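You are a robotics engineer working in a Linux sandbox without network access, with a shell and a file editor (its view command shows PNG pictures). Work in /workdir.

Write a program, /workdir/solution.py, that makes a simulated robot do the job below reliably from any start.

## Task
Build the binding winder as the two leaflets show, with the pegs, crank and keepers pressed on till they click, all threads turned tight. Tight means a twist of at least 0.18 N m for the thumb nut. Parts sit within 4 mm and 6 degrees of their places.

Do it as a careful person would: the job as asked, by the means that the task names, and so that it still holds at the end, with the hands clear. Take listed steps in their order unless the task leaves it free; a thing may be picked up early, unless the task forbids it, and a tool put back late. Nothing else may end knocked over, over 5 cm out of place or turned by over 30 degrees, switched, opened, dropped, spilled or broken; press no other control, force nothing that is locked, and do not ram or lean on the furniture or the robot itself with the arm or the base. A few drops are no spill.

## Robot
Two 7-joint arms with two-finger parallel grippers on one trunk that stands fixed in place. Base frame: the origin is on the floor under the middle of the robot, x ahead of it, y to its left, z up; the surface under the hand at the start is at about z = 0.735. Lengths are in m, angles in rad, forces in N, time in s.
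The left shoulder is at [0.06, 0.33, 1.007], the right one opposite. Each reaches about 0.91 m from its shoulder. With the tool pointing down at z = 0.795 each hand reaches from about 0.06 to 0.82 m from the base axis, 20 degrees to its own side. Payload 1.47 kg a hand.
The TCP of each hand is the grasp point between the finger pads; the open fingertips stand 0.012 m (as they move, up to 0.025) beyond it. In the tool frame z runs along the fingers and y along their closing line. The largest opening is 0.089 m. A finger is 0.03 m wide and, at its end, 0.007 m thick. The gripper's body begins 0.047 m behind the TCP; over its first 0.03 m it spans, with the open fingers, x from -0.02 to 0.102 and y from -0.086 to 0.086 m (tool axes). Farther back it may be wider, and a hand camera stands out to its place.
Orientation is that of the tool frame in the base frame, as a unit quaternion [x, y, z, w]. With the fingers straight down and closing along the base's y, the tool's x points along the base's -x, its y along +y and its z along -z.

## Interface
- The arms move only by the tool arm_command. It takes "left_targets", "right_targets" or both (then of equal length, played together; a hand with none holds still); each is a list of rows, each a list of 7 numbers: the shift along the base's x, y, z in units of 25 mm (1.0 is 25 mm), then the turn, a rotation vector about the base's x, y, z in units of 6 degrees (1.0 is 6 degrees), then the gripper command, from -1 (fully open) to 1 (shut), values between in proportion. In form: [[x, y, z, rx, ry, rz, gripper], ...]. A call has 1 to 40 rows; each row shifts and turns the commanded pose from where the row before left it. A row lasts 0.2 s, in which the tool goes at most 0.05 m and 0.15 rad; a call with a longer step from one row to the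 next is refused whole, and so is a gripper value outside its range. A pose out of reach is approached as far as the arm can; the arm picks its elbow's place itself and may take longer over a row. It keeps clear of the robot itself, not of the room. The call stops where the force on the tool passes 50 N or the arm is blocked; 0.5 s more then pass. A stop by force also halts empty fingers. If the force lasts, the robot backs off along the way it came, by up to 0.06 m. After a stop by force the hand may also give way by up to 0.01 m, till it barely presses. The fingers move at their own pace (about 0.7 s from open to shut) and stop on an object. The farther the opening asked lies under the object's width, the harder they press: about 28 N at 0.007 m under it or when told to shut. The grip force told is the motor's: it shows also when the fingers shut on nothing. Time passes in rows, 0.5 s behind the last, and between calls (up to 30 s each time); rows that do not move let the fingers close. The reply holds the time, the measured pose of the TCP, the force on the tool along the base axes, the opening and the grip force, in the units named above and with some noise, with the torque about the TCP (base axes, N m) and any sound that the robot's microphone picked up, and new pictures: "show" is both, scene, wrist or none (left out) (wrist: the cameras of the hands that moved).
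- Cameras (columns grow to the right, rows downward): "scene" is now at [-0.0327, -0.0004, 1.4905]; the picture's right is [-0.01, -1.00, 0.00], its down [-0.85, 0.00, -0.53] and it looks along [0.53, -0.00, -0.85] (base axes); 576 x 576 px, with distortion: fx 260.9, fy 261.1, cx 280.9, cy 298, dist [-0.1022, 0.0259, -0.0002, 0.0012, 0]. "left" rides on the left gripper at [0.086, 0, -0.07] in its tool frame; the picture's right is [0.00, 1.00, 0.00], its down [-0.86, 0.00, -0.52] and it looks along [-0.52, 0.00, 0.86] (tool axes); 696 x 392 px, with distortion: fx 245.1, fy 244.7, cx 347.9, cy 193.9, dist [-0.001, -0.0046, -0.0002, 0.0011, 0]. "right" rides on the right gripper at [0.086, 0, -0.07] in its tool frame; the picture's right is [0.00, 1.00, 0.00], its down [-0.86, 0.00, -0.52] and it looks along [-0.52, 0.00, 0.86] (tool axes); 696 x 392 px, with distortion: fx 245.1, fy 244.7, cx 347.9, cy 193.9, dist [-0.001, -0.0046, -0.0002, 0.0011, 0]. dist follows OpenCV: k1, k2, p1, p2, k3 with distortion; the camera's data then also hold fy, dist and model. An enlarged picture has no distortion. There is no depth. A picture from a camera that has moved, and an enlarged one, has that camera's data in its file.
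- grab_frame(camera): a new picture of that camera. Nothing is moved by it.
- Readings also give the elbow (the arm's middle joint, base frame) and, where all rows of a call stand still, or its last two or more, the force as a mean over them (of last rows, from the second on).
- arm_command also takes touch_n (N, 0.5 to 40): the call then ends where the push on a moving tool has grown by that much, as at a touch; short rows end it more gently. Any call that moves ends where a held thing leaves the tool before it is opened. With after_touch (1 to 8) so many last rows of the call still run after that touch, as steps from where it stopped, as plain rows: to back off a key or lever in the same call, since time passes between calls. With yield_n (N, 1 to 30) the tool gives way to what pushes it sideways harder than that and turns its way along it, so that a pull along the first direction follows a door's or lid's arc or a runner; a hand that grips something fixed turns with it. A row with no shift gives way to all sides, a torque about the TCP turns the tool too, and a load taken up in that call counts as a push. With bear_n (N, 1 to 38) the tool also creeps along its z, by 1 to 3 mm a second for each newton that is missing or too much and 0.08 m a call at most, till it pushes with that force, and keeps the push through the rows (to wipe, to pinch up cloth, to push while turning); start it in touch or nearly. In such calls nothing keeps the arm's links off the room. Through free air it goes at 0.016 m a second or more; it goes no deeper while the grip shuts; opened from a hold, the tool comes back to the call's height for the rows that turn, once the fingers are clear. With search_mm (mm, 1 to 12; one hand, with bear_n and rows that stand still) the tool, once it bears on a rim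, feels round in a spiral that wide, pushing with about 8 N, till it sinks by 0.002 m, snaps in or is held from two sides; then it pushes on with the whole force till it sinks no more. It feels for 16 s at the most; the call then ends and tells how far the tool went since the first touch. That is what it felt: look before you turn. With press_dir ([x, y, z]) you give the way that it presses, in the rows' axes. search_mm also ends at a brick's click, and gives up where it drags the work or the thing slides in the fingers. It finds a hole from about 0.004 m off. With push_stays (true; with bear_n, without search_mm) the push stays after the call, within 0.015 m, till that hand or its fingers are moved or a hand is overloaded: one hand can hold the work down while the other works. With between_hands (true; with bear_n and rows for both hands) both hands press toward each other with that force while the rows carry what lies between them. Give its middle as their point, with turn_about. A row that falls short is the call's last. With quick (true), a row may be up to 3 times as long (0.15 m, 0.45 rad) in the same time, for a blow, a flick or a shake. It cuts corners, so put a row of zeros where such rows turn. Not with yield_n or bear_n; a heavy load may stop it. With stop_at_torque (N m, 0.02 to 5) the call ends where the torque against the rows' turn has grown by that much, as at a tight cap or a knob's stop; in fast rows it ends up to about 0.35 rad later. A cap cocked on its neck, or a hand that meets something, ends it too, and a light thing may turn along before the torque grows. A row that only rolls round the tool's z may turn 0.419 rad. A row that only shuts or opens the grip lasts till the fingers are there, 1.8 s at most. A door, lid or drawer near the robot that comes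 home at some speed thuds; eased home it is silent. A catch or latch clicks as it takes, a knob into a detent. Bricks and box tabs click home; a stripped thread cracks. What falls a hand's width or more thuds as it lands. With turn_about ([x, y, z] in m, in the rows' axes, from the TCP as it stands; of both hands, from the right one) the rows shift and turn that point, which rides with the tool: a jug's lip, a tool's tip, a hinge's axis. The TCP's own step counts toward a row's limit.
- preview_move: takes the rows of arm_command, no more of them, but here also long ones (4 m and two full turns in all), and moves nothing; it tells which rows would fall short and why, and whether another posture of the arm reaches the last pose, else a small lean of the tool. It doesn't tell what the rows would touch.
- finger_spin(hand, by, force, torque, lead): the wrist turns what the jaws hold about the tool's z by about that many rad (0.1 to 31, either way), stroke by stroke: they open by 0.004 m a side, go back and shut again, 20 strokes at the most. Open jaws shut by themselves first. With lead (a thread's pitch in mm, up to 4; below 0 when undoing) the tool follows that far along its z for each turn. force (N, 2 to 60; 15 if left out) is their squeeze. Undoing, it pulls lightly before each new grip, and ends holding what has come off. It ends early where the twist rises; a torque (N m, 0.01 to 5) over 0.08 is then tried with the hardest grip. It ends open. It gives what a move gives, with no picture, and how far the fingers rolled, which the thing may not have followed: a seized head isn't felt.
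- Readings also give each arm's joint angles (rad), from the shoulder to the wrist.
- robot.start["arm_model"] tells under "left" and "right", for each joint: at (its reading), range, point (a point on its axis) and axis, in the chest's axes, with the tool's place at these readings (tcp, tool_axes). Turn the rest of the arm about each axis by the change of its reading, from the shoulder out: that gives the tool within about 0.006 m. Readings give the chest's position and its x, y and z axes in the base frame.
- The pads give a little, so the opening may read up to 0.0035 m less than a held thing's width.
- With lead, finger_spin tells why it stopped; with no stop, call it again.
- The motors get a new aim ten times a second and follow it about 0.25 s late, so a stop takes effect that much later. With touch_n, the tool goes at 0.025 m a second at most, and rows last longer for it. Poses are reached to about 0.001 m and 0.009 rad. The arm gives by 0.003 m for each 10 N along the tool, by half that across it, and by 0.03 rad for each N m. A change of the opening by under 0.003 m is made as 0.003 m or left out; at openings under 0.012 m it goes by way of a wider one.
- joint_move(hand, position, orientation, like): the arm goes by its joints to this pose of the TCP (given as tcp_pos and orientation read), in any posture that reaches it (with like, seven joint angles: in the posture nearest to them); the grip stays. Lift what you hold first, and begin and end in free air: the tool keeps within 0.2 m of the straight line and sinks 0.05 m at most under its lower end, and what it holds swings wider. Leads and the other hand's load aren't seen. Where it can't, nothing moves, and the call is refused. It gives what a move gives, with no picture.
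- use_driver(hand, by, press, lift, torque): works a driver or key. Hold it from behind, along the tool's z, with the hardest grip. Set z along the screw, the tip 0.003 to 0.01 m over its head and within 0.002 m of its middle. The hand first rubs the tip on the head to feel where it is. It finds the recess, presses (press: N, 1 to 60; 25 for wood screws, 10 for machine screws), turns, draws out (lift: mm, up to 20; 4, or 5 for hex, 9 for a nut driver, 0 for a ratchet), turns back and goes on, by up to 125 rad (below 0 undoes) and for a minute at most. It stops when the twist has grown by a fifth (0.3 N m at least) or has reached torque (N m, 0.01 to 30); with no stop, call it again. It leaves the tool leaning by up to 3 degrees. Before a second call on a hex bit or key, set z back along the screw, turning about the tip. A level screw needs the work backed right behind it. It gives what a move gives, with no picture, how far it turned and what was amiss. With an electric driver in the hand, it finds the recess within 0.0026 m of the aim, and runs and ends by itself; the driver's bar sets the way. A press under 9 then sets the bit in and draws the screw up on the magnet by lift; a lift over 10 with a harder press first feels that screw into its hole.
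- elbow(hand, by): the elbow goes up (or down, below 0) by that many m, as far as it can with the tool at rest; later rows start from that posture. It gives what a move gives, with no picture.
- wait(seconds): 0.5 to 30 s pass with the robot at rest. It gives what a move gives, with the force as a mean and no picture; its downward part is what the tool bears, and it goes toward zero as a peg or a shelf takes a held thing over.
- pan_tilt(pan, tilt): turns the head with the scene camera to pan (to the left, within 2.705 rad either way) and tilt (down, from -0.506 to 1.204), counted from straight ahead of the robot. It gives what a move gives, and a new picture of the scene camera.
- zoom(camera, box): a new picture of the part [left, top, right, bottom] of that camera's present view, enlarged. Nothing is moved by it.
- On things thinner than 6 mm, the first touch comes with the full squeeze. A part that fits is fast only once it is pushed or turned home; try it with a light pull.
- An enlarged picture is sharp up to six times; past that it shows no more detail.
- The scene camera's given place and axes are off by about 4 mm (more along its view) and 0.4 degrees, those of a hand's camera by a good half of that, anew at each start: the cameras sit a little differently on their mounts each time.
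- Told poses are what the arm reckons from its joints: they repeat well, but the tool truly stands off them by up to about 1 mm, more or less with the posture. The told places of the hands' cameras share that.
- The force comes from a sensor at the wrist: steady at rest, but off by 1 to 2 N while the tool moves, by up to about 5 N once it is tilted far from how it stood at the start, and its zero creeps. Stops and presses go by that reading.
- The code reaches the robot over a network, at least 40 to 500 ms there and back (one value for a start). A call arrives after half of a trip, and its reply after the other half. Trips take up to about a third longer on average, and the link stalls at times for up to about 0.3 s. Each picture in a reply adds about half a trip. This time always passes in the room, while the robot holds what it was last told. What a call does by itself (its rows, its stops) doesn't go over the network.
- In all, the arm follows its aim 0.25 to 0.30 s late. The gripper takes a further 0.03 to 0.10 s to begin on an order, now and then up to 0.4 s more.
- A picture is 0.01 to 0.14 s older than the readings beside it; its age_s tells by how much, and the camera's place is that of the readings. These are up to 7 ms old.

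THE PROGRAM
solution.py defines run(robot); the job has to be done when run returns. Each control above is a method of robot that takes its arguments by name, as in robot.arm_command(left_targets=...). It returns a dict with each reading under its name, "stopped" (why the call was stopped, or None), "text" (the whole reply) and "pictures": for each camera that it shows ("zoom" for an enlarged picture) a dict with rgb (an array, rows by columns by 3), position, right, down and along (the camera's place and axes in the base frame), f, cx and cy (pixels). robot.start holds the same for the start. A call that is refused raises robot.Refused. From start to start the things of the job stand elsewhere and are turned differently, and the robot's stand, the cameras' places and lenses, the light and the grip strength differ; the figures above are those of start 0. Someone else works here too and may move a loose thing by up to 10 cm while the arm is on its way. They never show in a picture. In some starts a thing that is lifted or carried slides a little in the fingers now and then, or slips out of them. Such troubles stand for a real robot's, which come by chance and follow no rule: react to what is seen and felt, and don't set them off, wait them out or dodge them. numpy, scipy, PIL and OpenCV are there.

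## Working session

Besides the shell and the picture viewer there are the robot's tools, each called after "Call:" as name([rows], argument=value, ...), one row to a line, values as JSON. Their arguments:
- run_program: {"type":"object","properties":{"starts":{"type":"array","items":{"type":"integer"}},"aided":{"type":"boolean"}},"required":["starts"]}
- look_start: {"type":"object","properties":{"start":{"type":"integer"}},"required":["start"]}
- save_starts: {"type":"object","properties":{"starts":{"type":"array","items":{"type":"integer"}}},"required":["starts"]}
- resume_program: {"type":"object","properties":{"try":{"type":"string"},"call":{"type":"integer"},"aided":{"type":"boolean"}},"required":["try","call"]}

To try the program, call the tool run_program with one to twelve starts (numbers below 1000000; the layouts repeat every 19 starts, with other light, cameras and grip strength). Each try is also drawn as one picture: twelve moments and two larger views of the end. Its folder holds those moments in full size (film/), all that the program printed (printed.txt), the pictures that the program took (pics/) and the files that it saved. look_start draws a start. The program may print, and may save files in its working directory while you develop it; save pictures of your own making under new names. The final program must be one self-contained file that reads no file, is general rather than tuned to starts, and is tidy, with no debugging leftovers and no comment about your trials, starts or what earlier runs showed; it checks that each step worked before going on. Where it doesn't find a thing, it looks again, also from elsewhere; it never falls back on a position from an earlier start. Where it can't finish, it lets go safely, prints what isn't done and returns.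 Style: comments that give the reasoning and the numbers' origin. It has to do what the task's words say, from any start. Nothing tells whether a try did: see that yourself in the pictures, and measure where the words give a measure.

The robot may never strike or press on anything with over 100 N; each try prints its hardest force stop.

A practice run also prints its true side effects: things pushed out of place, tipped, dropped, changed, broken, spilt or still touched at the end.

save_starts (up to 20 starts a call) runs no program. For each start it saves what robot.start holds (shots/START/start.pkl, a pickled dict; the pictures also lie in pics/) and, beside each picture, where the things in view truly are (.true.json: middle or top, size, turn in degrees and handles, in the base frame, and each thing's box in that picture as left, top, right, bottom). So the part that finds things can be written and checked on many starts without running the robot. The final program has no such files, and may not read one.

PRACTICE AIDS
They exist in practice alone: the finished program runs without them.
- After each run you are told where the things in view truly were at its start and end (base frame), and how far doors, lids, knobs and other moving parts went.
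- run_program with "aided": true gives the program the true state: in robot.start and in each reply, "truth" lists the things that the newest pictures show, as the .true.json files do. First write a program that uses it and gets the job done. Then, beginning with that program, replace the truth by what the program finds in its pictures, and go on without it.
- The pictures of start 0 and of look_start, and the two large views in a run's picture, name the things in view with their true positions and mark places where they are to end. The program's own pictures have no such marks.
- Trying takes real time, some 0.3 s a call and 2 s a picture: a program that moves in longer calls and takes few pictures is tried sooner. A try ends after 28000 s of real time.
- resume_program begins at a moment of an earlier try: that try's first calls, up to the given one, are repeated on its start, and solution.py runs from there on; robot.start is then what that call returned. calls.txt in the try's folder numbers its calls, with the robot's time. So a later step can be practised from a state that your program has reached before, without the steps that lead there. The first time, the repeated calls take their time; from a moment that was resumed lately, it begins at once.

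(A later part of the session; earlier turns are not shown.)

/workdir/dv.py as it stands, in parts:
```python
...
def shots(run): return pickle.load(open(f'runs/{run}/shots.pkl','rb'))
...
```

```bash
cd /workdir; cat src/g_arm.py; cat dv.py; cat tr.py
```

```text
# ---------------------------------------------------------------------------------------------
# The arms.  Lengths and limits are those of robot.start["arm_model"], with all joints at zero.
# ---------------------------------------------------------------------------------------------

SHOULDER = {"left": np.array([0.06, 0.33, 1.007]), "right": np.array([0.06, -0.33, 1.007])}
SIDE = {"left": 1, "right": -1}
OTHER = {"left": "right", "right": "left"}
JOINT_SIGN = {"left": np.array([-1.0, 1, -1, 1, -1, 1, -1]), "right": np.ones(7)}
JOINT_LOW = np.array([-3.054, -2.024, -3.054, -0.052, -3.054, -1.658, -3.054])
JOINT_HIGH = np.array([3.054, 2.059, 3.054, 3.159, 3.054, 3.106, 3.054])
UPPER_ARM, FOREARM, WRIST = np.array([0.0525, 0, 0.293]), np.array([-0.0775, 0, 0.3425]), np.array([-0.076, 0, 0.2468])
STRETCHED = 0.3998              # the elbow's angle when upper arm and forearm are in line
FLANGE_TO_TOOL = np.diag([-1.0, -1, 1])
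# Balls that enclose upper arm, elbow, forearm and wrist; arm_balls gives their middles.
BALL_RADII = np.array([0.075, 0.075, 0.075, 0.085, 0.06, 0.055, 0.055, 0.06, 0.05, 0.045])
CAMERA_MOUNT = pose(np.c_[EY, unit([-0.8566, 0, -0.516]), unit([-0.516, 0, 0.8566])], (0.0856, 0, -0.07))


def about(axis, angles):
    """Rotations about y (axis 1) or z (axis 2), for an array of angles."""
    i, j = (axis + 1) % 3, (axis + 2) % 3
    R = np.zeros(np.shape(angles) + (3, 3))
    R[..., axis, axis] = 1
    R[..., i, i] = R[..., j, j] = np.cos(angles)
    R[..., j, i] = np.sin(angles)
    R[..., i, j] = -R[..., j, i]
    return R


def links(hand, q):
    """Each link's rotation, and the places of elbow, wrist and TCP.  q may hold many postures."""
    q = np.asarray(q) * JOINT_SIGN[hand]
    R = list(itertools.accumulate((about(2 - k % 2, q[..., k]) for k in range(7)), np.matmul))
    elbow = SHOULDER[hand] + R[2] @ UPPER_ARM
    wrist = elbow + R[3] @ FOREARM
    return R, elbow, wrist, wrist + R[5] @ WRIST


def tool_at(hand, q):
    R, _, _, tcp = links(hand, q)
    return pose(R[6] @ FLANGE_TO_TOOL, tcp)


def arm_balls(hand, q):
    R, elbow, wrist, tcp = links(hand, q)
    upper = [SHOULDER[hand] + (elbow - SHOULDER[hand]) * share for share in (0, 0.33, 0.66, 1)]
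    lower = [wrist - R[3][..., 2] * back for back in (0.26, 0.17, 0.085, 0)]
    return np.stack(upper + lower + [tcp - R[5][..., 2] * back for back in (0.25, 0.195)], -2)


def postures(hand, T):
    """Postures that reach a tool pose.  With the last joint given, the others follow in closed form."""
    q7 = np.linspace(-2.95, 2.95, 149)
    R6 = T[:3, :3] @ FLANGE_TO_TOOL @ about(2, -q7)
    to_wrist = T[:3, 3] - R6 @ WRIST - SHOULDER[hand]
    a, b = norm(UPPER_ARM), norm(FOREARM)
    bend = ((to_wrist ** 2).sum(1) - a * a - b * b) / (2 * a * b)
    q4 = STRETCHED + np.arccos(np.clip(bend, -1, 1))
    in_forearm = about(1, -q4) @ UPPER_ARM + FOREARM
    in_wrist = np.einsum("nji,nj->ni", R6, to_wrist)
    ratio = in_forearm[:, 2] / np.maximum(np.hypot(in_wrist[:, 0], in_wrist[:, 2]), 1e-9)
    good = (np.abs(bend) < 0.97) & (np.abs(ratio) < 1)
    q7, R6, to_wrist, q4, in_forearm, in_wrist, ratio = (
        x[good] for x in (q7, R6, to_wrist, q4, in_forearm, in_wrist, ratio))
    found = []
    for wrist_side in (1, -1):
        q6 = np.arctan2(-in_wrist[:, 0], in_wrist[:, 2]) + wrist_side * np.arccos(ratio)
        R5 = R6 @ about(1, -q6)
        v = np.einsum("nji,nj->ni", R5, to_wrist)
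        q5 = np.arctan2(0, in_forearm[:, 0]) - np.arctan2(v[:, 1], v[:, 0])
        R3 = R5 @ about(2, -q5) @ about(1, -q4)
        for s in (1, -1):
            found.append(np.c_[np.arctan2(s * R3[:, 1, 2], s * R3[:, 0, 2]), s * np.arccos(np.clip(R3[:, 2, 2], -1, 1)),
                               np.arctan2(s * R3[:, 2, 1], -s * R3[:, 2, 0]), q4, q5, q6, q7])
    Q = wrap(np.vstack(found)) * JOINT_SIGN[hand]
    return Q[((Q > JOINT_LOW + 0.1) & (Q < JOINT_HIGH - 0.1)).all(1)]


def strain(hand, Q):
    """How awkward postures are: best with the elbow up, untwisted, and away from limits and a stretched arm."""
    room = np.minimum(Q - JOINT_LOW, JOINT_HIGH - Q)
    return (4 * (1.3 - links(hand, Q)[1][..., 2]) + 0.15 * Q[..., 2] ** 2 + 0.06 * Q[..., 4] ** 2 + 0.05 * Q[..., 0] ** 2
            + 4 * (np.maximum(0, 0.45 - room) ** 2).sum(-1) + 3 * np.maximum(0, STRETCHED + 0.7 - Q[..., 3]) ** 2)


def follow(hand, q, T):
    """The posture near q that reaches a nearby tool pose; None if that runs into a limit."""
    for _ in range(12):
        R, elbow, wrist, tcp = links(hand, q)
        miss = np.r_[T[:3, 3] - tcp, 0.3 * cv2.Rodrigues(T[:3, :3] @ FLANGE_TO_TOOL @ R[6].T)[0].ravel()]
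        if norm(miss) < 0.5 * MM:
            inside = (q > JOINT_LOW + 0.08).all() and (q < JOINT_HIGH - 0.08).all()
            return q if inside and q[3] > STRETCHED + 0.22 else None
        axes = np.array([R[k][:, 2 - k % 2] for k in range(7)]) * JOINT_SIGN[hand][:, None]
        levers = tcp - np.array([SHOULDER[hand]] * 3 + [elbow, wrist, wrist, tcp])
        J = np.hstack([np.cross(axes, levers), 0.3 * axes]).T
        step = J.T @ np.linalg.solve(J @ J.T + 1e-4 * np.eye(6), miss)
        q = q + step * min(1, 0.4 / norm(step))
    return None


# ---------------------------------------------------------------------------------------------
# The grippers
# ---------------------------------------------------------------------------------------------

FULL_OPENING = 0.0888


def fingertip(width):
    """How far the fingertips stand beyond the TCP: they swing forward on 55 mm links as they close."""
    return 0.012 + np.sqrt(0.055 ** 2 - (0.035465 - (FULL_OPENING - width) / 2) ** 2) - 0.042039


class Hull:
    """Convex pieces, each with a margin, packed for testing many points at once."""

    def __init__(self, solids, margins):
        self.solids, self.margins = solids, margins
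        self.corners = np.vstack([s.corners for s in solids])
        self.corner_margins = np.repeat(margins, [len(s.corners) for s in solids])
        self.low, self.high = self.corners.min(0) - max(margins), self.corners.max(0) + max(margins)
        self.normals = np.vstack([s.normals for s in solids])
        self.offsets = np.concatenate([s.offsets + m for s, m in zip(solids, margins)])
        self.starts = np.cumsum([0] + [len(s.offsets) for s in solids[:-1]])

    def gap(self, points, limit):
        """The least distance to any of the points, up to the limit."""
        points = points[((points > self.low - limit) & (points < self.high + limit)).all(1)]
        if not len(points):
            return limit
        return min(limit, np.maximum.reduceat(points @ self.normals.T - self.offsets, self.starts, axis=1).min())


def bracket(outline, half_width, side=1):
    return Solid([(x, side * y, z) for x in (-half_width, half_width) for y, z in outline])


GRIPPER_BODY = [
    Solid([(a * x, b * y, z) for a in (-1, 1) for b in (-1, 1)
           for x, y, z in ((20, 32, -47), (24, 51, -75), (37.5, 51, -110), (37.5, 45, -150))]),
    lathe([(39, -150), (53, -158), (53, -172), (39, -182)], sides=8),
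    cuboid((-58, -30), (-22, 22), (-120, -82)),
    Solid([(x, y, z) for y in (-14, 14) for x, z in ((75, -78), (96, -66), (110, -87), (88, -101), (30, -132), (30, -115))])]


@functools.lru_cache(maxsize=None)
def gripper_mm(width):
    half, tip = width / 2, fingertip(width * MM) / MM
    knuckle = np.interp(width, (0, 30, 89), (53, 66, 86)), np.interp(width, (0, 30, 89), (-36, -44, -68))
    solids, margins = [], []
    for side in (-1, 1):
        solids += [bracket([(half, tip), (half + 6.8, tip), (half + 6.8, tip - 40), (half, tip - 40)], 15.5, side),
                   bracket([(half + 3, tip - 7), (half + 7, tip - 7), (half + 13, tip - 11), (half + 13, tip - 42),
                            (half + 3, tip - 42)], 9, side),
                   bracket([(half + 4, tip - 41), (half + 17, tip - 39), (half + 32, tip - 55), knuckle, (45, -95),
                            (15, -75)], 11, side)]
        margins += [0, 0, 1.5 * MM]
    return Hull(solids + GRIPPER_BODY, margins + [3 * MM] * len(GRIPPER_BODY))


def gripper(width):
    """The gripper at this opening, in the tool's frame."""
    return gripper_mm(int(np.clip(round(width / MM), 0, 88)))


def arm_pieces(hand, q, width):
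    """An arm and its gripper as (solid, pose), for telling what they hide in a picture."""
    rays = np.array([unit(d) for d in itertools.product((-1, 0, 1), repeat=3) if any(d)])
    balls = [middle + rays * 1.15 * radius for middle, radius in zip(arm_balls(hand, q), BALL_RADII)]
    limbs = [(Solid(np.vstack(balls[a:b]) / MM), np.eye(4)) for a, b in ((0, 4), (3, 8), (7, 10))]
    return limbs + [(solid, tool_at(hand, q)) for solid in gripper(width).solids]


# ---------------------------------------------------------------------------------------------
# Clearances
# ---------------------------------------------------------------------------------------------

WALL_DISTANCE = 0.60            # the wall on the right, and the next table's things on the left, from the board's middle


class Room:
    """What one hand has to keep clear of: the things (but for those left out), the furniture and the other arm."""

    def __init__(self, world, left_out=(), other_arm=None, extra=()):
        self.world = world
        placed = [(thing.shape, thing.T) for thing in world.things if thing not in left_out] + list(extra)
        self.clouds = [(carry(T, shape.centre), shape.radius, carry(T, shape.skin)) for shape, T in placed]
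        self.coarse = np.vstack([np.zeros((1, 3))] + [cloud[::12] for _, _, cloud in self.clouds])
        # Large flat pieces are tested against the gripper's corners too, which could slip between skin points.
        large = [(SHAPES["board"].solids[0], world.board)] + [
            (shape.solids[0], T) for shape, T in placed if len(shape.solids) == 1 and shape.radius > 0.1]
        self.large = [(solid, inverse(T)) for solid, T in large]
        self.leaflets = [(solid, inverse(T)) for solid, T in world.leaflets]
        self.across = inverse(world.board)[0]
        self.balls, self.radii, self.other_hand = np.zeros((0, 3)), np.zeros(0), None
        if other_arm:
            hand, q, width = other_arm
            self.balls, self.radii = arm_balls(hand, q), BALL_RADII
            self.other_hand = gripper(width), tool_at(hand, q)
            edges = np.vstack([solid.edges for solid in gripper(width).solids])
            cloud = carry(tool_at(hand, q), along_edges(edges, 6 * MM)[0])
            self.clouds.append((cloud.mean(0), 0.15, cloud))
            self.coarse = np.vstack([self.coarse, cloud[::5]])

    def furniture_gap(self, points):
        """Distances to the leaflets (with 8 mm for how well they are known), the wall and the next table's things."""
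        sideways = points @ self.across[:3] + self.across[3]
        gaps = [WALL_DISTANCE - sideways, np.maximum(WALL_DISTANCE + 0.06 + sideways, points[..., 2] - 1.02)]
        return np.min(gaps + [solid.gap(carry(back, points)) - 8 * MM for solid, back in self.leaflets], 0)

    def floor_gap(self, hull, T):
        corners = carry(T, hull.corners)
        gaps = np.min([corners[:, 2] - TABLE_Z] + [solid.gap(carry(back, corners)) for solid, back in self.large], 0)
        return (gaps - hull.corner_margins).min()

    def things_gap(self, hull, T, limit):
        middle, reach = carry(T, (hull.low + hull.high) / 2), norm(hull.high - hull.low) / 2 + limit
        gap = min(limit, (self.furniture_gap(carry(T, hull.corners)) - hull.corner_margins).min())
        back = inverse(T)
        for centre, radius, cloud in self.clouds:
            if norm(centre - middle) < reach + radius and hull.gap(carry(back, centre[None]), radius + limit) < radius + limit:
                gap = min(gap, hull.gap(carry(back, cloud), limit))
        for centre, radius in zip(self.balls, self.radii):
            if norm(centre - middle) < reach + radius:
                gap = min(gap, hull.gap(carry(back, centre[None]), radius + limit) - radius)
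        return gap

    def arm_gap(self, hand, q):
        """The least distance of the arm's links from anything; q may hold many postures."""
        balls = arm_balls(hand, q)
        gaps = np.minimum(self.furniture_gap(balls), balls[..., 2] - BOARD_Z) - BALL_RADII
        gaps[..., 0] = 1            # the shoulder stays where it is
        gap = gaps.min(-1)
        for centre, radius in [*zip(self.balls, self.radii), (np.array([-0.03, 0, 1.0]), 0.16),
                               (np.array([-0.03, 0, 1.25]), 0.13), (np.array([-0.05, 0, 1.47]), 0.11)]:
            gap = np.minimum(gap, (np.linalg.norm(balls - centre, axis=-1) - BALL_RADII - radius).min(-1))
        if np.ndim(q) == 1:
            distances = np.linalg.norm(self.coarse - balls[4:, None], axis=-1).min(1)
            gap = min(gap, (distances - BALL_RADII[4:]).min())
        return gap

    def posture(self, hand, path, near=None):
        """The best posture for the first tool pose from which the arm can follow the others, and its cost."""
        Q = postures(hand, path[0])
        Q = Q[self.arm_gap(hand, Q) > 0.01] if len(Q) else Q
        if not len(Q):
            return None
        costs = strain(hand, Q) + (0 if near is None else 0.05 * ((Q - near) ** 2).sum(1))
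        for _ in range(4):
            k = costs.argmin()
            if costs[k] > 6:
                break
            q, worst = Q[k], 0
            for T in path:
                q = follow(hand, q, T)
                if q is None or self.arm_gap(hand, q) < 0.004:
                    break
                worst = max(worst, strain(hand, q))
            else:
                return Q[k], (costs[k] + worst) / 2
            costs = np.where(np.abs(Q - Q[k]).max(1) < 0.35, np.inf, costs)
        return None
import sys,pickle,time,numpy as np,cv2
from lib import *
from tr import truth
np.set_printoptions(precision=2,suppress=True,linewidth=160)
NAME={'winder base':'base','forked upright':'upright','reel axle':'axle','binding roll':'roll','reel disc':'disc','fork keeper':'keeper','guide peg':'peg','thumb nut':'nut','red crank':'crank','winder project board':'board','spindle rest block':'block','leaflet':'leaflet','reel leaflet':'reel leaflet'}
def shots(run): return pickle.load(open(f'runs/{run}/shots.pkl','rb'))
def overlay(view,items,size=420,pad=1.15,gain=1.0,crop=True):
    """items: (shape,T,others) ; crop round the first"""
    if crop:
        px=view.project(carry(items[0][1],items[0][0].corners));c=(px.min(0)+px.max(0))/2;r=(px.max(0)-px.min(0)).max()/2*pad+4
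        k=size/(2*r);o=c-r;wh=(size,size)
    else: k=size/view.rgb.shape[1];o=np.zeros(2);wh=(size,int(view.rgb.shape[0]*k))
    im=cv2.warpAffine(view.rgb,np.c_[np.eye(2)*k,-o*k],wh,flags=cv2.INTER_CUBIC)
    im=(255*(im/255.)**(1/gain)).astype(np.uint8)
    for it in items:
        for p in visible_edges(view,*it)[1]:
            cv2.circle(im,tuple(int(x) for x in np.round((p-o)*k*16)),14,(0,255,0),-1,cv2.LINE_AA,4)
    return im
def label(im,t): cv2.putText(im,str(t),(3,14),0,0.5,(255,255,0),1,cv2.LINE_AA);return im
def sheet(ims,cols,out='v/a.png'):
    h=max(i.shape[0] for i in ims);w=max(i.shape[1] for i in ims);rows=-(-len(ims)//cols);o=np.zeros((rows*h,cols*w,3),np.uint8)
    for k,i in enumerate(ims): o[k//cols*h:k//cols*h+i.shape[0],k%cols*w:k%cols*w+i.shape[1]]=i
    cv2.imwrite(out,o[...,::-1])
def tool_of(read,h): return pose(Rotation.from_quat(read[h+'_orientation']).as_matrix(),read[h+'_tcp_pos'])
MOUNT=pose(np.c_[[0,1,0],unit([-0.8566,0,-0.516]),unit([-0.516,0,0.8566])],[0.0856,0,-0.0701])
def wview(x,C=np.eye(4)):
    v=view_of(x['cam'],x['pic']);v.told=tool_of(x['read'],x['cam'])@MOUNT;v.T=v.told@C;return v
SURV=[('011',0),('011',1),('011',6),('011',7)]+[('012',s) for s in(21,23,24,27,28,29,30,31,33,34,35,37)]
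def mosaic(r,s): return stitch([view_of('scene',x['pic']) for x in shots(f'{r}_start{s}') if x['tag']=='tile'])
def rect(v,O,ex,ey,w,h,res):
    g=np.stack(np.meshgrid(np.arange(int(w/res)),np.arange(int(h/res))),-1)*res
    return cv2.remap(v.rgb,v.project(O+g[...,:1]*ex+g[...,1:]*ey).astype(np.float32),None,cv2.INTER_LINEAR)
import json,sys,pickle
def truth(s):
    seen=[]
    for c in ('scene','left','right'):
        for t in json.load(open(f'shots/{s}/pics/000_{c}.true.json'))['things']:
            if not any(t['name']==u['name'] and t['centre']==u['centre'] for u in seen): seen.append(t)
    return seen
if __name__=='__main__':
    from collections import defaultdict
    D=defaultdict(list)
    for s in range(19):
        for t in truth(s): D[t['name']].append((s,t))
    for n,l in D.items():
        print('==',n, {tuple(t['size']) for s,t in l})
        print(' | '.join(f"{s}: {t['centre'][0]:.3f} {t['centre'][1]:.3f} {t['centre'][2]:.3f} y{t['yaw']:.0f} t{t['tilt']}" for s,t in l))
```

```bash
cd /workdir; cat exp/lib0.py | head -150; cat exp/e6.py
```

```text
import numpy as np, pickle, time
from scipy.spatial.transform import Rotation as Rot
def rv(v): return Rot.from_rotvec(v).as_matrix()
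def Rz(a): return rv([0,0,a])
def Ry(a): return rv([0,a,0])
def Rx(a): return rv([a,0,0])
D=np.radians
DOWN=np.diag([-1.,1,-1])
def tool(yaw,pitch=0.):
    # pitch>0: camera side goes up
    return Rz(yaw)@DOWN@Ry(pitch)
CAM_P=np.array([0.086,0,-0.07]); CAM_A=np.array([-0.516,0,0.8566])
class Bot:
    def __init__(s,robot):
        s.r=robot; s.last=robot.start; s.grip={'left':-1,'right':-1}; s.shots=[]
        for h in s.grip:
            if robot.start[h+'_grip_force']>5: s.grip[h]=1
            else: s.grip[h]=1-2*robot.start[h+'_grip_width']/0.0888
    def call(s,name,**k):
        r=getattr(s.r,name)(**k)
        if 'left_tcp_pos' in r: s.last=r
        if r.get('stopped'): print('STOP',name,r['stopped'])
        return r
    def pose(s,h):
        return np.array(s.last[h+'_tcp_pos']),Rot.from_quat(s.last[h+'_orientation']).as_matrix()
    def move(s,h,p=None,R=None,g=None,step=0.04,hold=0,**k):
        p0,R0=s.pose(h)
        if g is not None: s.grip[h]=g
        d=np.zeros(3) if p is None else np.array(p)-p0
        w=np.zeros(3) if R is None else Rot.from_matrix(R@R0.T).as_rotvec()
        n=int(max(1,np.ceil(np.linalg.norm(d)/step),np.ceil(np.linalg.norm(w)/0.13)))
        g=float(np.clip(s.grip[h],-1,1))
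        rows=[list(d/n/0.025)+list(w/n/D(6))+[g]]*n+[[0]*6+[g]]*hold
        rows=[[float(x) for x in r] for r in rows]
        for i in range(0,len(rows),40):
            r=s.call('arm_command',**{h+'_targets':rows[i:i+40]},**k)
            if r['stopped']: break
        return r
    def rel(s,h,d,**k): return s.move(h,s.pose(h)[0]+np.array(d),**k)
    def width(s,h,w,**k): return s.move(h,g=1-2*w/0.0888,**k)
    def aim(s,h,target,dist,yaw,pitch=0.):
        R=tool(yaw,pitch); p=np.array(target)-R@(CAM_P+CAM_A*dist)
        return s.move(h,p,R,hold=1)
    def keep(s,tag,cam,pic):
        s.shots.append(dict(tag=tag,cam=cam,pic=pic,read={k:v for k,v in s.last.items() if k not in('pictures','text')}))
    def grab(s,cam,tag=''):
        r=s.call('grab_frame',camera=cam); s.keep(tag,cam,r['pictures'][cam]); return r['pictures'][cam]
    def zoomat(s,cam,P,rad,tag=''):
        c=s.r.start['pictures'].get(cam) or dict(f=245.,cx=348,cy=194)
        if cam=='scene':
            c=s.scene; pos=c['position']; M=np.array([c['right'],c['down'],c['along']]); W,H=576,576
        else:
            p,R=s.pose(cam); pos=p+R@CAM_P; M=np.array([[0,1,0],[-0.8566,0,-0.516],CAM_A])@R.T; W,H=696,392
        q=M@(np.array(P)-pos); x,y=q[0]/q[2],q[1]/q[2]
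        if cam=='scene':
            r2=x*x+y*y; kk=1+c['dist'][0]*r2+c['dist'][1]*r2*r2; x*=kk;y*=kk
        u=c['cx']+c['f']*x; v=c['cy']+c['f']*y; r=c['f']*rad/q[2]
        box=[int(max(0,u-r)),int(max(0,v-r)),int(min(W,u+r)),int(min(H,v+r))]
        z=s.call('zoom',camera=cam,box=box); s.keep(tag,cam,z['pictures']['zoom']); return z['pictures']['zoom']
    def save(s): pickle.dump(s.shots,open('shots.pkl','wb'))
def run(robot):
    b=Bot(robot)
    try:
        for h,s in(('left',1),('right',-1)):
            p,R=b.pose(h)
            b.move(h,[p[0],p[1],1.12],R)
        import io,contextlib
        with contextlib.redirect_stdout(io.StringIO()):
          for h,s in(('left',1),('right',-1)):
            jm(b,h,[0.33,0.38*s,1.18],tool(D(-35*s)))
          r=b.call('grab_frame',camera='scene');c=r['pictures']['scene'];b.keep('raw','scene',c)
          P=np.array([[x,y,0.735] for x in(0.15,0.5,0.85) for y in(-0.5,0.1,0.68)]+[[0.92,y,1.0] for y in(-0.5,0.4)])
          q=(P-c['position'])@np.c_[c['right'],c['down'],c['along']];xy=q[:,:2]/q[:,2:];r2=(xy**2).sum(1,keepdims=True)
          uv=np.clip(xy*(1+c['dist'][0]*r2+c['dist'][1]*r2*r2)*c['f']+[c['cx'],c['cy']],0,576);lo,hi=uv.min(0),uv.max(0)
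          side=max((hi[0]-lo[0])/3,(hi[1]-lo[1])/2)+8
          for v in np.linspace(lo[1],hi[1]-side,2):
            for u in np.linspace(lo[0],hi[0]-side,3):
                z=b.call('zoom',camera='scene',box=[int(u),int(v),int(u+side),int(v+side)]);b.keep('tile','scene',z['pictures']['zoom'])
          T=r['truth'];pickle.dump(T,open('truth.pkl','wb'))
          for h,s,name in(('left',1,'winder base'),('right',-1,'spindle rest block')):
            c=np.array([t for t in T if t['name']==name][0]['centre']);p=np.array([min(c[0],0.56),c[1],0.96])
            Q=ik(h,p,tool(D(180)))
            q=best(h,p,tool(D(180)))
            R=tool(D(180))@Rz(-q[6]*SG[h][6])@Rz(-2.0)
            jm(b,h,p,R)
            for k in range(3):
                if k: b.call('arm_command',**{h+'_targets':[[0,0,0]+[float(x) for x in b.pose(h)[1][:,2]*0.4/D(6)]+[-1]]*5})
                still(b,h)
                z=b.call('zoom',camera=h,box=[108,50,588,320]);b.keep('cal',h,z['pictures']['zoom'])
            for d in ([0,0,-0.03],[-0.1,0.08*s,0.05]):
                b.rel(h,d,hold=2)
                z=b.call('zoom',camera=h,box=[0,0,696,392]);b.keep('wide',h,z['pictures']['zoom'])
            jm(b,h,[0.33,0.38*s,1.18],tool(D(-35*s)))
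    finally: b.save()
```

```bash
cd /workdir; tail -90 runs/009_start3/solution.py; echo ------; tail -40 runs/010_start3/solution.py; python3 -c "
import json
print(json.dumps(json.load(open('shots/3/pics/000_scene.true.json'))['things'][:4]))"
```

```text
    def keep(s,tag,cam,pic):
        s.shots.append(dict(tag=tag,cam=cam,pic=pic,read={k:v for k,v in s.last.items() if k not in('pictures','text')}))
    def grab(s,cam,tag=''):
        r=s.call('grab_frame',camera=cam); s.keep(tag,cam,r['pictures'][cam]); return r['pictures'][cam]
    def zoomat(s,cam,P,rad,tag=''):
        c=s.r.start['pictures'].get(cam) or dict(f=245.,cx=348,cy=194)
        if cam=='scene':
            c=s.scene; pos=c['position']; M=np.array([c['right'],c['down'],c['along']]); W,H=576,576
        else:
            p,R=s.pose(cam); pos=p+R@CAM_P; M=np.array([[0,1,0],[-0.8566,0,-0.516],CAM_A])@R.T; W,H=696,392
        q=M@(np.array(P)-pos); x,y=q[0]/q[2],q[1]/q[2]
        if cam=='scene':
            r2=x*x+y*y; kk=1+c['dist'][0]*r2+c['dist'][1]*r2*r2; x*=kk;y*=kk
        u=c['cx']+c['f']*x; v=c['cy']+c['f']*y; r=c['f']*rad/q[2]
        box=[int(max(0,u-r)),int(max(0,v-r)),int(min(W,u+r)),int(min(H,v+r))]
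        z=s.call('zoom',camera=cam,box=box); s.keep(tag,cam,z['pictures']['zoom']); return z['pictures']['zoom']
    def save(s): pickle.dump(s.shots,open('shots.pkl','wb'))
LO=np.array([-3.054,-2.024,-3.054,-0.052,-3.054,-1.658,-3.054]);HI=np.array([3.054,2.059,3.054,3.159,3.054,3.106,3.054])
SH={'left':np.array([0.06,0.33,1.007]),'right':np.array([0.06,-0.33,1.007])}
SG={'left':np.array([-1,1,-1,1,-1,1,-1.]),'right':np.ones(7)}
T0=np.diag([-1.,-1,1]);LA=np.array([0.0525,0,0.293]);LB=np.array([-0.0775,0,0.3425]);LC=np.array([-0.076,0,0.2468])
def bz(a):
    c,s=np.cos(a),np.sin(a);M=np.zeros(np.shape(a)+(3,3));M[...,0,0]=M[...,1,1]=c;M[...,0,1]=-s;M[...,1,0]=s;M[...,2,2]=1;return M
def by(a):
    c,s=np.cos(a),np.sin(a);M=np.zeros(np.shape(a)+(3,3));M[...,0,0]=M[...,2,2]=c;M[...,0,2]=s;M[...,2,0]=-s;M[...,1,1]=1;return M
def fk(h,q):
    q=np.asarray(q)*SG[h];R3=bz(q[...,0])@by(q[...,1])@bz(q[...,2]);E=SH[h]+R3@LA;R4=R3@by(q[...,3]);W=E+R4@LB
    R6=R4@bz(q[...,4])@by(q[...,5]);return E,W,W+R6@LC,R6@bz(q[...,6])@T0
def ik(h,p,R):
    q7=np.linspace(-2.95,2.95,237);R6=R@T0@bz(-q7);v=p-R6@LC-SH[h]
    a,b=np.linalg.norm(LA),np.linalg.norm(LB);c=((v*v).sum(1)-a*a-b*b)/(2*a*b);q4=0.3998+np.arccos(np.clip(c,-1,1))
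    v4=by(-q4)@LA+LB;v6=np.einsum('nji,nj->ni',R6,v);k=v4[:,2]/np.hypot(v6[:,0],v6[:,2]);ok=(abs(c)<1)&(abs(k)<1)
    q7,R6,v,q4,v4,v6,k=[x[ok] for x in (q7,R6,v,q4,v4,v6,k)];out=[]
    for s in(1,-1):
        q6=np.arctan2(-v6[:,0],v6[:,2])+s*np.arccos(k);R5=R6@by(-q6);v5=np.einsum('nji,nj->ni',R5,v)
        q5=np.arctan2(0,v4[:,0])-np.arctan2(v5[:,1],v5[:,0]);R3=R5@bz(-q5)@by(-q4)
        for f in(1,-1):
            out.append(np.c_[np.arctan2(f*R3[:,1,2],f*R3[:,0,2]),f*np.arccos(np.clip(R3[:,2,2],-1,1)),np.arctan2(f*R3[:,2,1],-f*R3[:,2,0]),q4,q5,q6,q7])
    Q=(np.vstack(out)+np.pi)%(2*np.pi)-np.pi;Q=Q*SG[h];return Q[((Q>LO+0.05)&(Q<HI-0.05)).all(1)]
def best(h,p,R):
    Q=ik(h,np.array(p),R)
    if not len(Q): return None
    E,W,_,_=fk(h,Q);cost=-5*E[:,2]+0.3*Q[:,2]**2+0.1*Q[:,4]**2+0.05*Q[:,0]**2+(np.maximum(0,0.4-np.minimum(Q-LO,HI-Q))**2).sum(1)*5
    return Q[cost.argmin()]
def tip(w): return 0.012+np.sqrt(.055**2-(.035465-(.0888-w)/2)**2)-.042039
def jm(b,h,p,R):
    q=best(h,p,R);t=b.last['time_s']
    r=b.call('joint_move',hand=h,position=[float(x) for x in p],orientation=[float(x) for x in Rot.from_matrix(R).as_quat()],like=[float(x) for x in q])
    print('jm',h,'dq',np.round(np.array(r[h+'_joint angles'])-q,2),'err',np.round((b.pose(h)[0]-p)*1000,1),'t',round(r['time_s']-t,1));return r
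SKIP=('time_s','left_','right_','chest','head pan','left joints','right joints','hardest','stops so')
def say(b,h,tag):
    r=b.last;print(tag,'t',r['time_s'],r[h+'_tcp_pos'],'F',r[h+'_force'],'T',r[h+'_torque'],'w',r[h+'_grip_width'],r[h+'_grip_force'],'|',' / '.join(l for l in r['text'].split('\n') if not l.startswith(SKIP)))
def truth(b,name,cam='scene'):
    r=b.call('grab_frame',camera=cam);T=r['truth'];T=T['things'] if isinstance(T,dict) and 'things' in T else T
    L=[t for t in T if t['name']==name];print('  truth',[(t['name'],t['centre'],t['yaw'],t['tilt']) for t in L]);return L
def still(b,h,n=2,**k): return b.call('arm_command',**{h+'_targets':[[0,0,0,0,0,0,float(b.grip[h])]]*n},**k)
def pick(b,h,p,R,wopen,up=0.1):
    p=np.array(p);b.width(h,wopen);jm(b,h,p+[0,0,up],R);b.move(h,p+[0,0,0.02],R);b.move(h,p,R,step=0.01);b.move(h,g=1);say(b,h,'grip');b.rel(h,[0,0,up],step=0.02);say(b,h,'lift')
def put(b,h,p,R,zrim,zend,force=6):
    """p: xy of the TCP; zrim: TCP height at first contact; zend: when home"""
    jm(b,h,[p[0],p[1],zrim+0.05],R);b.move(h,[p[0],p[1],zrim+0.006],R);b.move(h,[p[0],p[1],zrim-0.008],step=0.002,touch_n=3);say(b,h,'touch')
    if b.last['stopped']: still(b,h,bear_n=force,search_mm=4,press_dir=[0,0,-1]);say(b,h,'search')
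    b.move(h,[*b.pose(h)[0][:2],zend-0.003],step=0.004,touch_n=6);say(b,h,'down')
def tr3(b):
    r=b.call('grab_frame',camera='scene');print('  truth',[(t['name'][-4:],t['centre'],t['yaw'],t['tilt']) for t in r['truth'] if t['name'] in('reel axle','thumb nut')])
def run(robot):
    r=robot.wait(seconds=0.5);robot.start.update(r)
    b=Bot(robot); H='right';L='left'
    X=np.array([0.455,-0.19,0.785]);d=np.array([0.605,-0.796,0]);th=D(27)
    z=d*np.cos(th)-np.array([0,0,1])*np.sin(th);x=np.cross([0,0,1],d);y=np.cross(z,x);R=np.c_[x,y,z]
    up=y*np.sign(y[2]); p=X-d*0.037+up*0.0065-z*0.025+[0,0,0.002]
    try:
        b.width(L,0.0)
        jm(b,L,p-z*0.12+[0,0,0.05],R);b.move(L,p-z*0.04,R);b.move(L,p,R,step=0.005,touch_n=3)
        still(b,L,8,bear_n=8,press_dir=[0,0,-1],push_stays=True);say(b,L,'bear')
        lift=0.004/0.025;go=1-2*0.042/0.0888;t=time.time()
        def two(rows,**k): return b.call('arm_command',left_targets=[[0,0,float(l),0,0,0,1] for l,_,_,_ in rows],right_targets=[[0,0,float(dz),0,0,float(rz),float(g)] for _,dz,rz,g in rows],**k)
        for i in range(9):
            n=11 if i==0 else 12
            two([(lift,0,0,1),(0,0,0,go),(0,0,0,go)]+[(0,0,3.99,go)]*n+[(0,-0.0012/0.025*(i>0),0,go),(0,0,0,1),(0,0,0,1),(-lift,0,0,1)])
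            r=two([(0,0,-3.99,1)]*12,stop_at_torque=0.12)
            print(i,r['time_s'],r['right_tcp_pos'],r['right_force'],r['right_torque'],r['right_grip_width'],'L',r['left_force'],r['left_tcp_pos'][2],r['right_joint angles'])
            if i%3==0 or r['stopped']: tr3(b)
            if r['stopped']: break
        print('real',time.time()-t)
        b.zoomat(L,X+[0,0,0.03],0.05,'brake')
        for i in range(8):
            r=two([(0,0,-0.5,1),(0,0,0,1)]);print(r['right_torque'],r['right_force'],r['left_force'],r['right_grip_width'],[l for l in r['text'].split('\n') if not l.startswith(SKIP)])
        tr3(b)
    finally: b.save()
------
        q6=np.arctan2(-v6[:,0],v6[:,2])+s*np.arccos(k);R5=R6@by(-q6);v5=np.einsum('nji,nj->ni',R5,v)
        q5=np.arctan2(0,v4[:,0])-np.arctan2(v5[:,1],v5[:,0]);R3=R5@bz(-q5)@by(-q4)
        for f in(1,-1):
            out.append(np.c_[np.arctan2(f*R3[:,1,2],f*R3[:,0,2]),f*np.arccos(np.clip(R3[:,2,2],-1,1)),np.arctan2(f*R3[:,2,1],-f*R3[:,2,0]),q4,q5,q6,q7])
    Q=(np.vstack(out)+np.pi)%(2*np.pi)-np.pi;Q=Q*SG[h];return Q[((Q>LO+0.05)&(Q<HI-0.05)).all(1)]
def best(h,p,R):
    Q=ik(h,np.array(p),R)
    if not len(Q): return None
    E,W,_,_=fk(h,Q);cost=-5*E[:,2]+0.3*Q[:,2]**2+0.1*Q[:,4]**2+0.05*Q[:,0]**2+(np.maximum(0,0.4-np.minimum(Q-LO,HI-Q))**2).sum(1)*5
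    return Q[cost.argmin()]
def tip(w): return 0.012+np.sqrt(.055**2-(.035465-(.0888-w)/2)**2)-.042039
def jm(b,h,p,R):
    q=best(h,p,R);t=b.last['time_s']
    r=b.call('joint_move',hand=h,position=[float(x) for x in p],orientation=[float(x) for x in Rot.from_matrix(R).as_quat()],like=[float(x) for x in q])
    print('jm',h,'dq',np.round(np.array(r[h+'_joint angles'])-q,2),'err',np.round((b.pose(h)[0]-p)*1000,1),'t',round(r['time_s']-t,1));return r
SKIP=('time_s','left_','right_','chest','head pan','left joints','right joints','hardest','stops so')
def say(b,h,tag):
    r=b.last;print(tag,'t',r['time_s'],r[h+'_tcp_pos'],'F',r[h+'_force'],'T',r[h+'_torque'],'w',r[h+'_grip_width'],r[h+'_grip_force'],'|',' / '.join(l for l in r['text'].split('\n') if not l.startswith(SKIP)))
def truth(b,name,cam='scene'):
    r=b.call('grab_frame',camera=cam);T=r['truth'];T=T['things'] if isinstance(T,dict) and 'things' in T else T
    L=[t for t in T if t['name']==name];print('  truth',[(t['name'],t['centre'],t['yaw'],t['tilt']) for t in L]);return L
def still(b,h,n=2,**k): return b.call('arm_command',**{h+'_targets':[[0,0,0,0,0,0,float(b.grip[h])]]*n},**k)
def pick(b,h,p,R,wopen,up=0.1):
    p=np.array(p);b.width(h,wopen);jm(b,h,p+[0,0,up],R);b.move(h,p+[0,0,0.02],R);b.move(h,p,R,step=0.01);b.move(h,g=1);say(b,h,'grip');b.rel(h,[0,0,up],step=0.02);say(b,h,'lift')
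def put(b,h,p,R,zrim,zend,force=6):
    """p: xy of the TCP; zrim: TCP height at first contact; zend: when home"""
    jm(b,h,[p[0],p[1],zrim+0.05],R);b.move(h,[p[0],p[1],zrim+0.006],R);b.move(h,[p[0],p[1],zrim-0.008],step=0.002,touch_n=3);say(b,h,'touch')
    if b.last['stopped']: still(b,h,bear_n=force,search_mm=4,press_dir=[0,0,-1]);say(b,h,'search')
    b.move(h,[*b.pose(h)[0][:2],zend-0.003],step=0.004,touch_n=6);say(b,h,'down')
def tr3(b):
    r=b.call('grab_frame',camera='scene');print('  truth',[(t['name'][-4:],t['centre'],t['yaw'],t['tilt']) for t in r['truth'] if t['name'] in('reel axle','thumb nut','binding roll')])
def run(robot):
    r=robot.wait(seconds=0.5);robot.start.update(r)
    b=Bot(robot); H='right';L='left';b.grip[L]=1
    def two(rows,**k): return b.call('arm_command',left_targets=[[0,0,float(l),0,0,0,1] for l,_,_,_ in rows],right_targets=[[0,0,float(dz),0,0,float(rz),float(g)] for _,dz,rz,g in rows],**k)
    for F,n in((14,6),(24,7)):
        still(b,L,8,bear_n=F,press_dir=[0,0,-1],push_stays=True);tr3(b)
        for i in range(n):
            r=b.call('arm_command',right_targets=[[0,0,0,0,0,-0.7,1]]*2);print(r['right_torque'],r['right_force'],r['left_force'],r['right_grip_width'],r['right_joint angles'][6],[l for l in r['text'].split('\n') if not l.startswith(SKIP)])
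        tr3(b)
[{"name": "winder base", "centre": [0.497, 0.069, 0.755], "size": [0.17, 0.15, 0.022], "yaw": 39.0, "tilt": 0, "foot_top_z": [0.744, 0.766], "box": [260, 241, 331, 304]}, {"name": "forked upright", "centre": [0.224, 0.169, 0.79], "size": [0.02, 0.044, 0.092], "yaw": 166.0, "tilt": 0, "foot_top_z": [0.744, 0.836], "box": [226, 331, 250, 358]}, {"name": "forked upright", "centre": [0.309, 0.45, 0.781], "size": [0.02, 0.044, 0.092], "yaw": 115.0, "tilt": 0, "foot_top_z": [0.735, 0.827], "box": [140, 284, 159, 315]}, {"name": "reel axle", "centre": [0.524, -0.136, 0.811], "size": [0.09, 0.09, 0.134], "yaw": 162.0, "tilt": 0, "foot_top_z": [0.744, 0.878], "box": [349, 246, 380, 282]}]
```

View /workdir/start0/pics/000_scene.png

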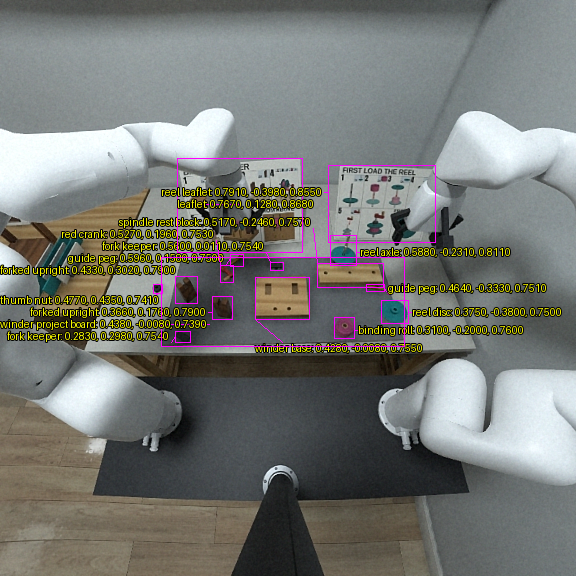

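```bash
cd /workdir; ls v runs | head -80; python3 -c "
import pickle
S=pickle.load(open('runs/003_start0/shots.pkl','rb'))
print([(i,x['tag'],x['cam']) for i,x in enumerate(S)])"; for d in runs/001* runs/002*; do ls $d $d/pics | head -30; done
```

```text
runs:
002_start0
003_start0
004_start3
005_start3
006_start3
007_start3
008_start3
009_start3
010_start3
011_start0
011_start1
011_start6
011_start7
012_start21
012_start23
012_start24
012_start27
012_start28
012_start29
012_start30
012_start31
012_start33
012_start34
012_start35
012_start37

v:
a.png
all.png
b.png
c.png
[(0, 'up', 'left'), (1, 'up', 'left'), (2, 'up', 'left'), (3, 'up', 'left'), (4, 'nut', 'left'), (5, 'nut', 'left'), (6, 'nut', 'left'), (7, 'nut', 'left'), (8, 'crank', 'left'), (9, 'crank', 'left'), (10, 'crank', 'left'), (11, 'crank', 'left'), (12, 'keeper', 'left'), (13, 'keeper', 'left'), (14, 'keeper', 'left'), (15, 'keeper', 'left'), (16, 'axle', 'right'), (17, 'axle', 'right'), (18, 'axle', 'right'), (19, 'block', 'right'), (20, 'block', 'right'), (21, 'block', 'right'), (22, 'disc', 'right'), (23, 'disc', 'right'), (24, 'disc', 'right'), (25, 'roll', 'right'), (26, 'roll', 'right'), (27, 'roll', 'right'), (28, 'peg', 'right'), (29, 'peg', 'right'), (30, 'peg', 'right'), (31, 'base', 'right'), (32, 'base', 'right'), (33, 'base', 'right')]
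runs/002_start0:
calls.txt
film
film.png
pics
printed.txt
solution.py

runs/002_start0/pics:
000_left.json
000_left.png
000_right.json
000_right.png
000_scene.json
000_scene.png
001_scene.json
001_scene.png
002_zoom.json
002_zoom.png
003_zoom.json
003_zoom.png
004_zoom.json
004_zoom.png
005_zoom.json
005_zoom.png
006_zoom.json
006_zoom.png
007_zoom.json
007_zoom.png
008_zoom.jsonls: cannot access 'runs/001*': No such file or directory
ls: cannot access 'runs/001*/pics': No such file or directory
```

```bash
cd /workdir; ls runs/002_start0/pics | tail -30 | tr '\n' ' '; cat runs/002_start0/calls.txt | cut -c1-150 | head -20; python3 -c "
import cv2,numpy as np,glob
F=sorted(glob.glob('runs/002_start0/pics/*zoom.png'))
print(F)
ims=[cv2.imread(f) for f in F[:2]]
cv2.imwrite('v/a.png',np.hstack(ims))"
```

```text
000_right.json 000_right.png 000_scene.json 000_scene.png 001_scene.json 001_scene.png 002_zoom.json 002_zoom.png 003_zoom.json 003_zoom.png 004_zoom.json 004_zoom.png 005_zoom.json 005_zoom.png 006_zoom.json 006_zoom.png 007_zoom.json 007_zoom.png 008_zoom.json 008_zoom.png 009_zoom.json 009_zoom.png 010_zoom.json 010_zoom.png 011_zoom.json 011_zoom.png 012_zoom.json 012_zoom.png 013_zoom.json 013_zoom.png 1 2.7 s arm_command
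2 2.8 s zoom
3 2.9 s zoom
4 3.0 s zoom
5 3.1 s zoom
6 3.2 s zoom
7 3.3 s zoom
8 3.4 s zoom
9 3.5 s zoom
10 3.6 s zoom
11 3.8 s zoom
12 3.8 s zoom
13 4.0 s zoom
['runs/002_start0/pics/002_zoom.png', 'runs/002_start0/pics/003_zoom.png', 'runs/002_start0/pics/004_zoom.png', 'runs/002_start0/pics/005_zoom.png', 'runs/002_start0/pics/006_zoom.png', 'runs/002_start0/pics/007_zoom.png', 'runs/002_start0/pics/008_zoom.png', 'runs/002_start0/pics/009_zoom.png', 'runs/002_start0/pics/010_zoom.png', 'runs/002_start0/pics/011_zoom.png', 'runs/002_start0/pics/012_zoom.png', 'runs/002_start0/pics/013_zoom.png']
```

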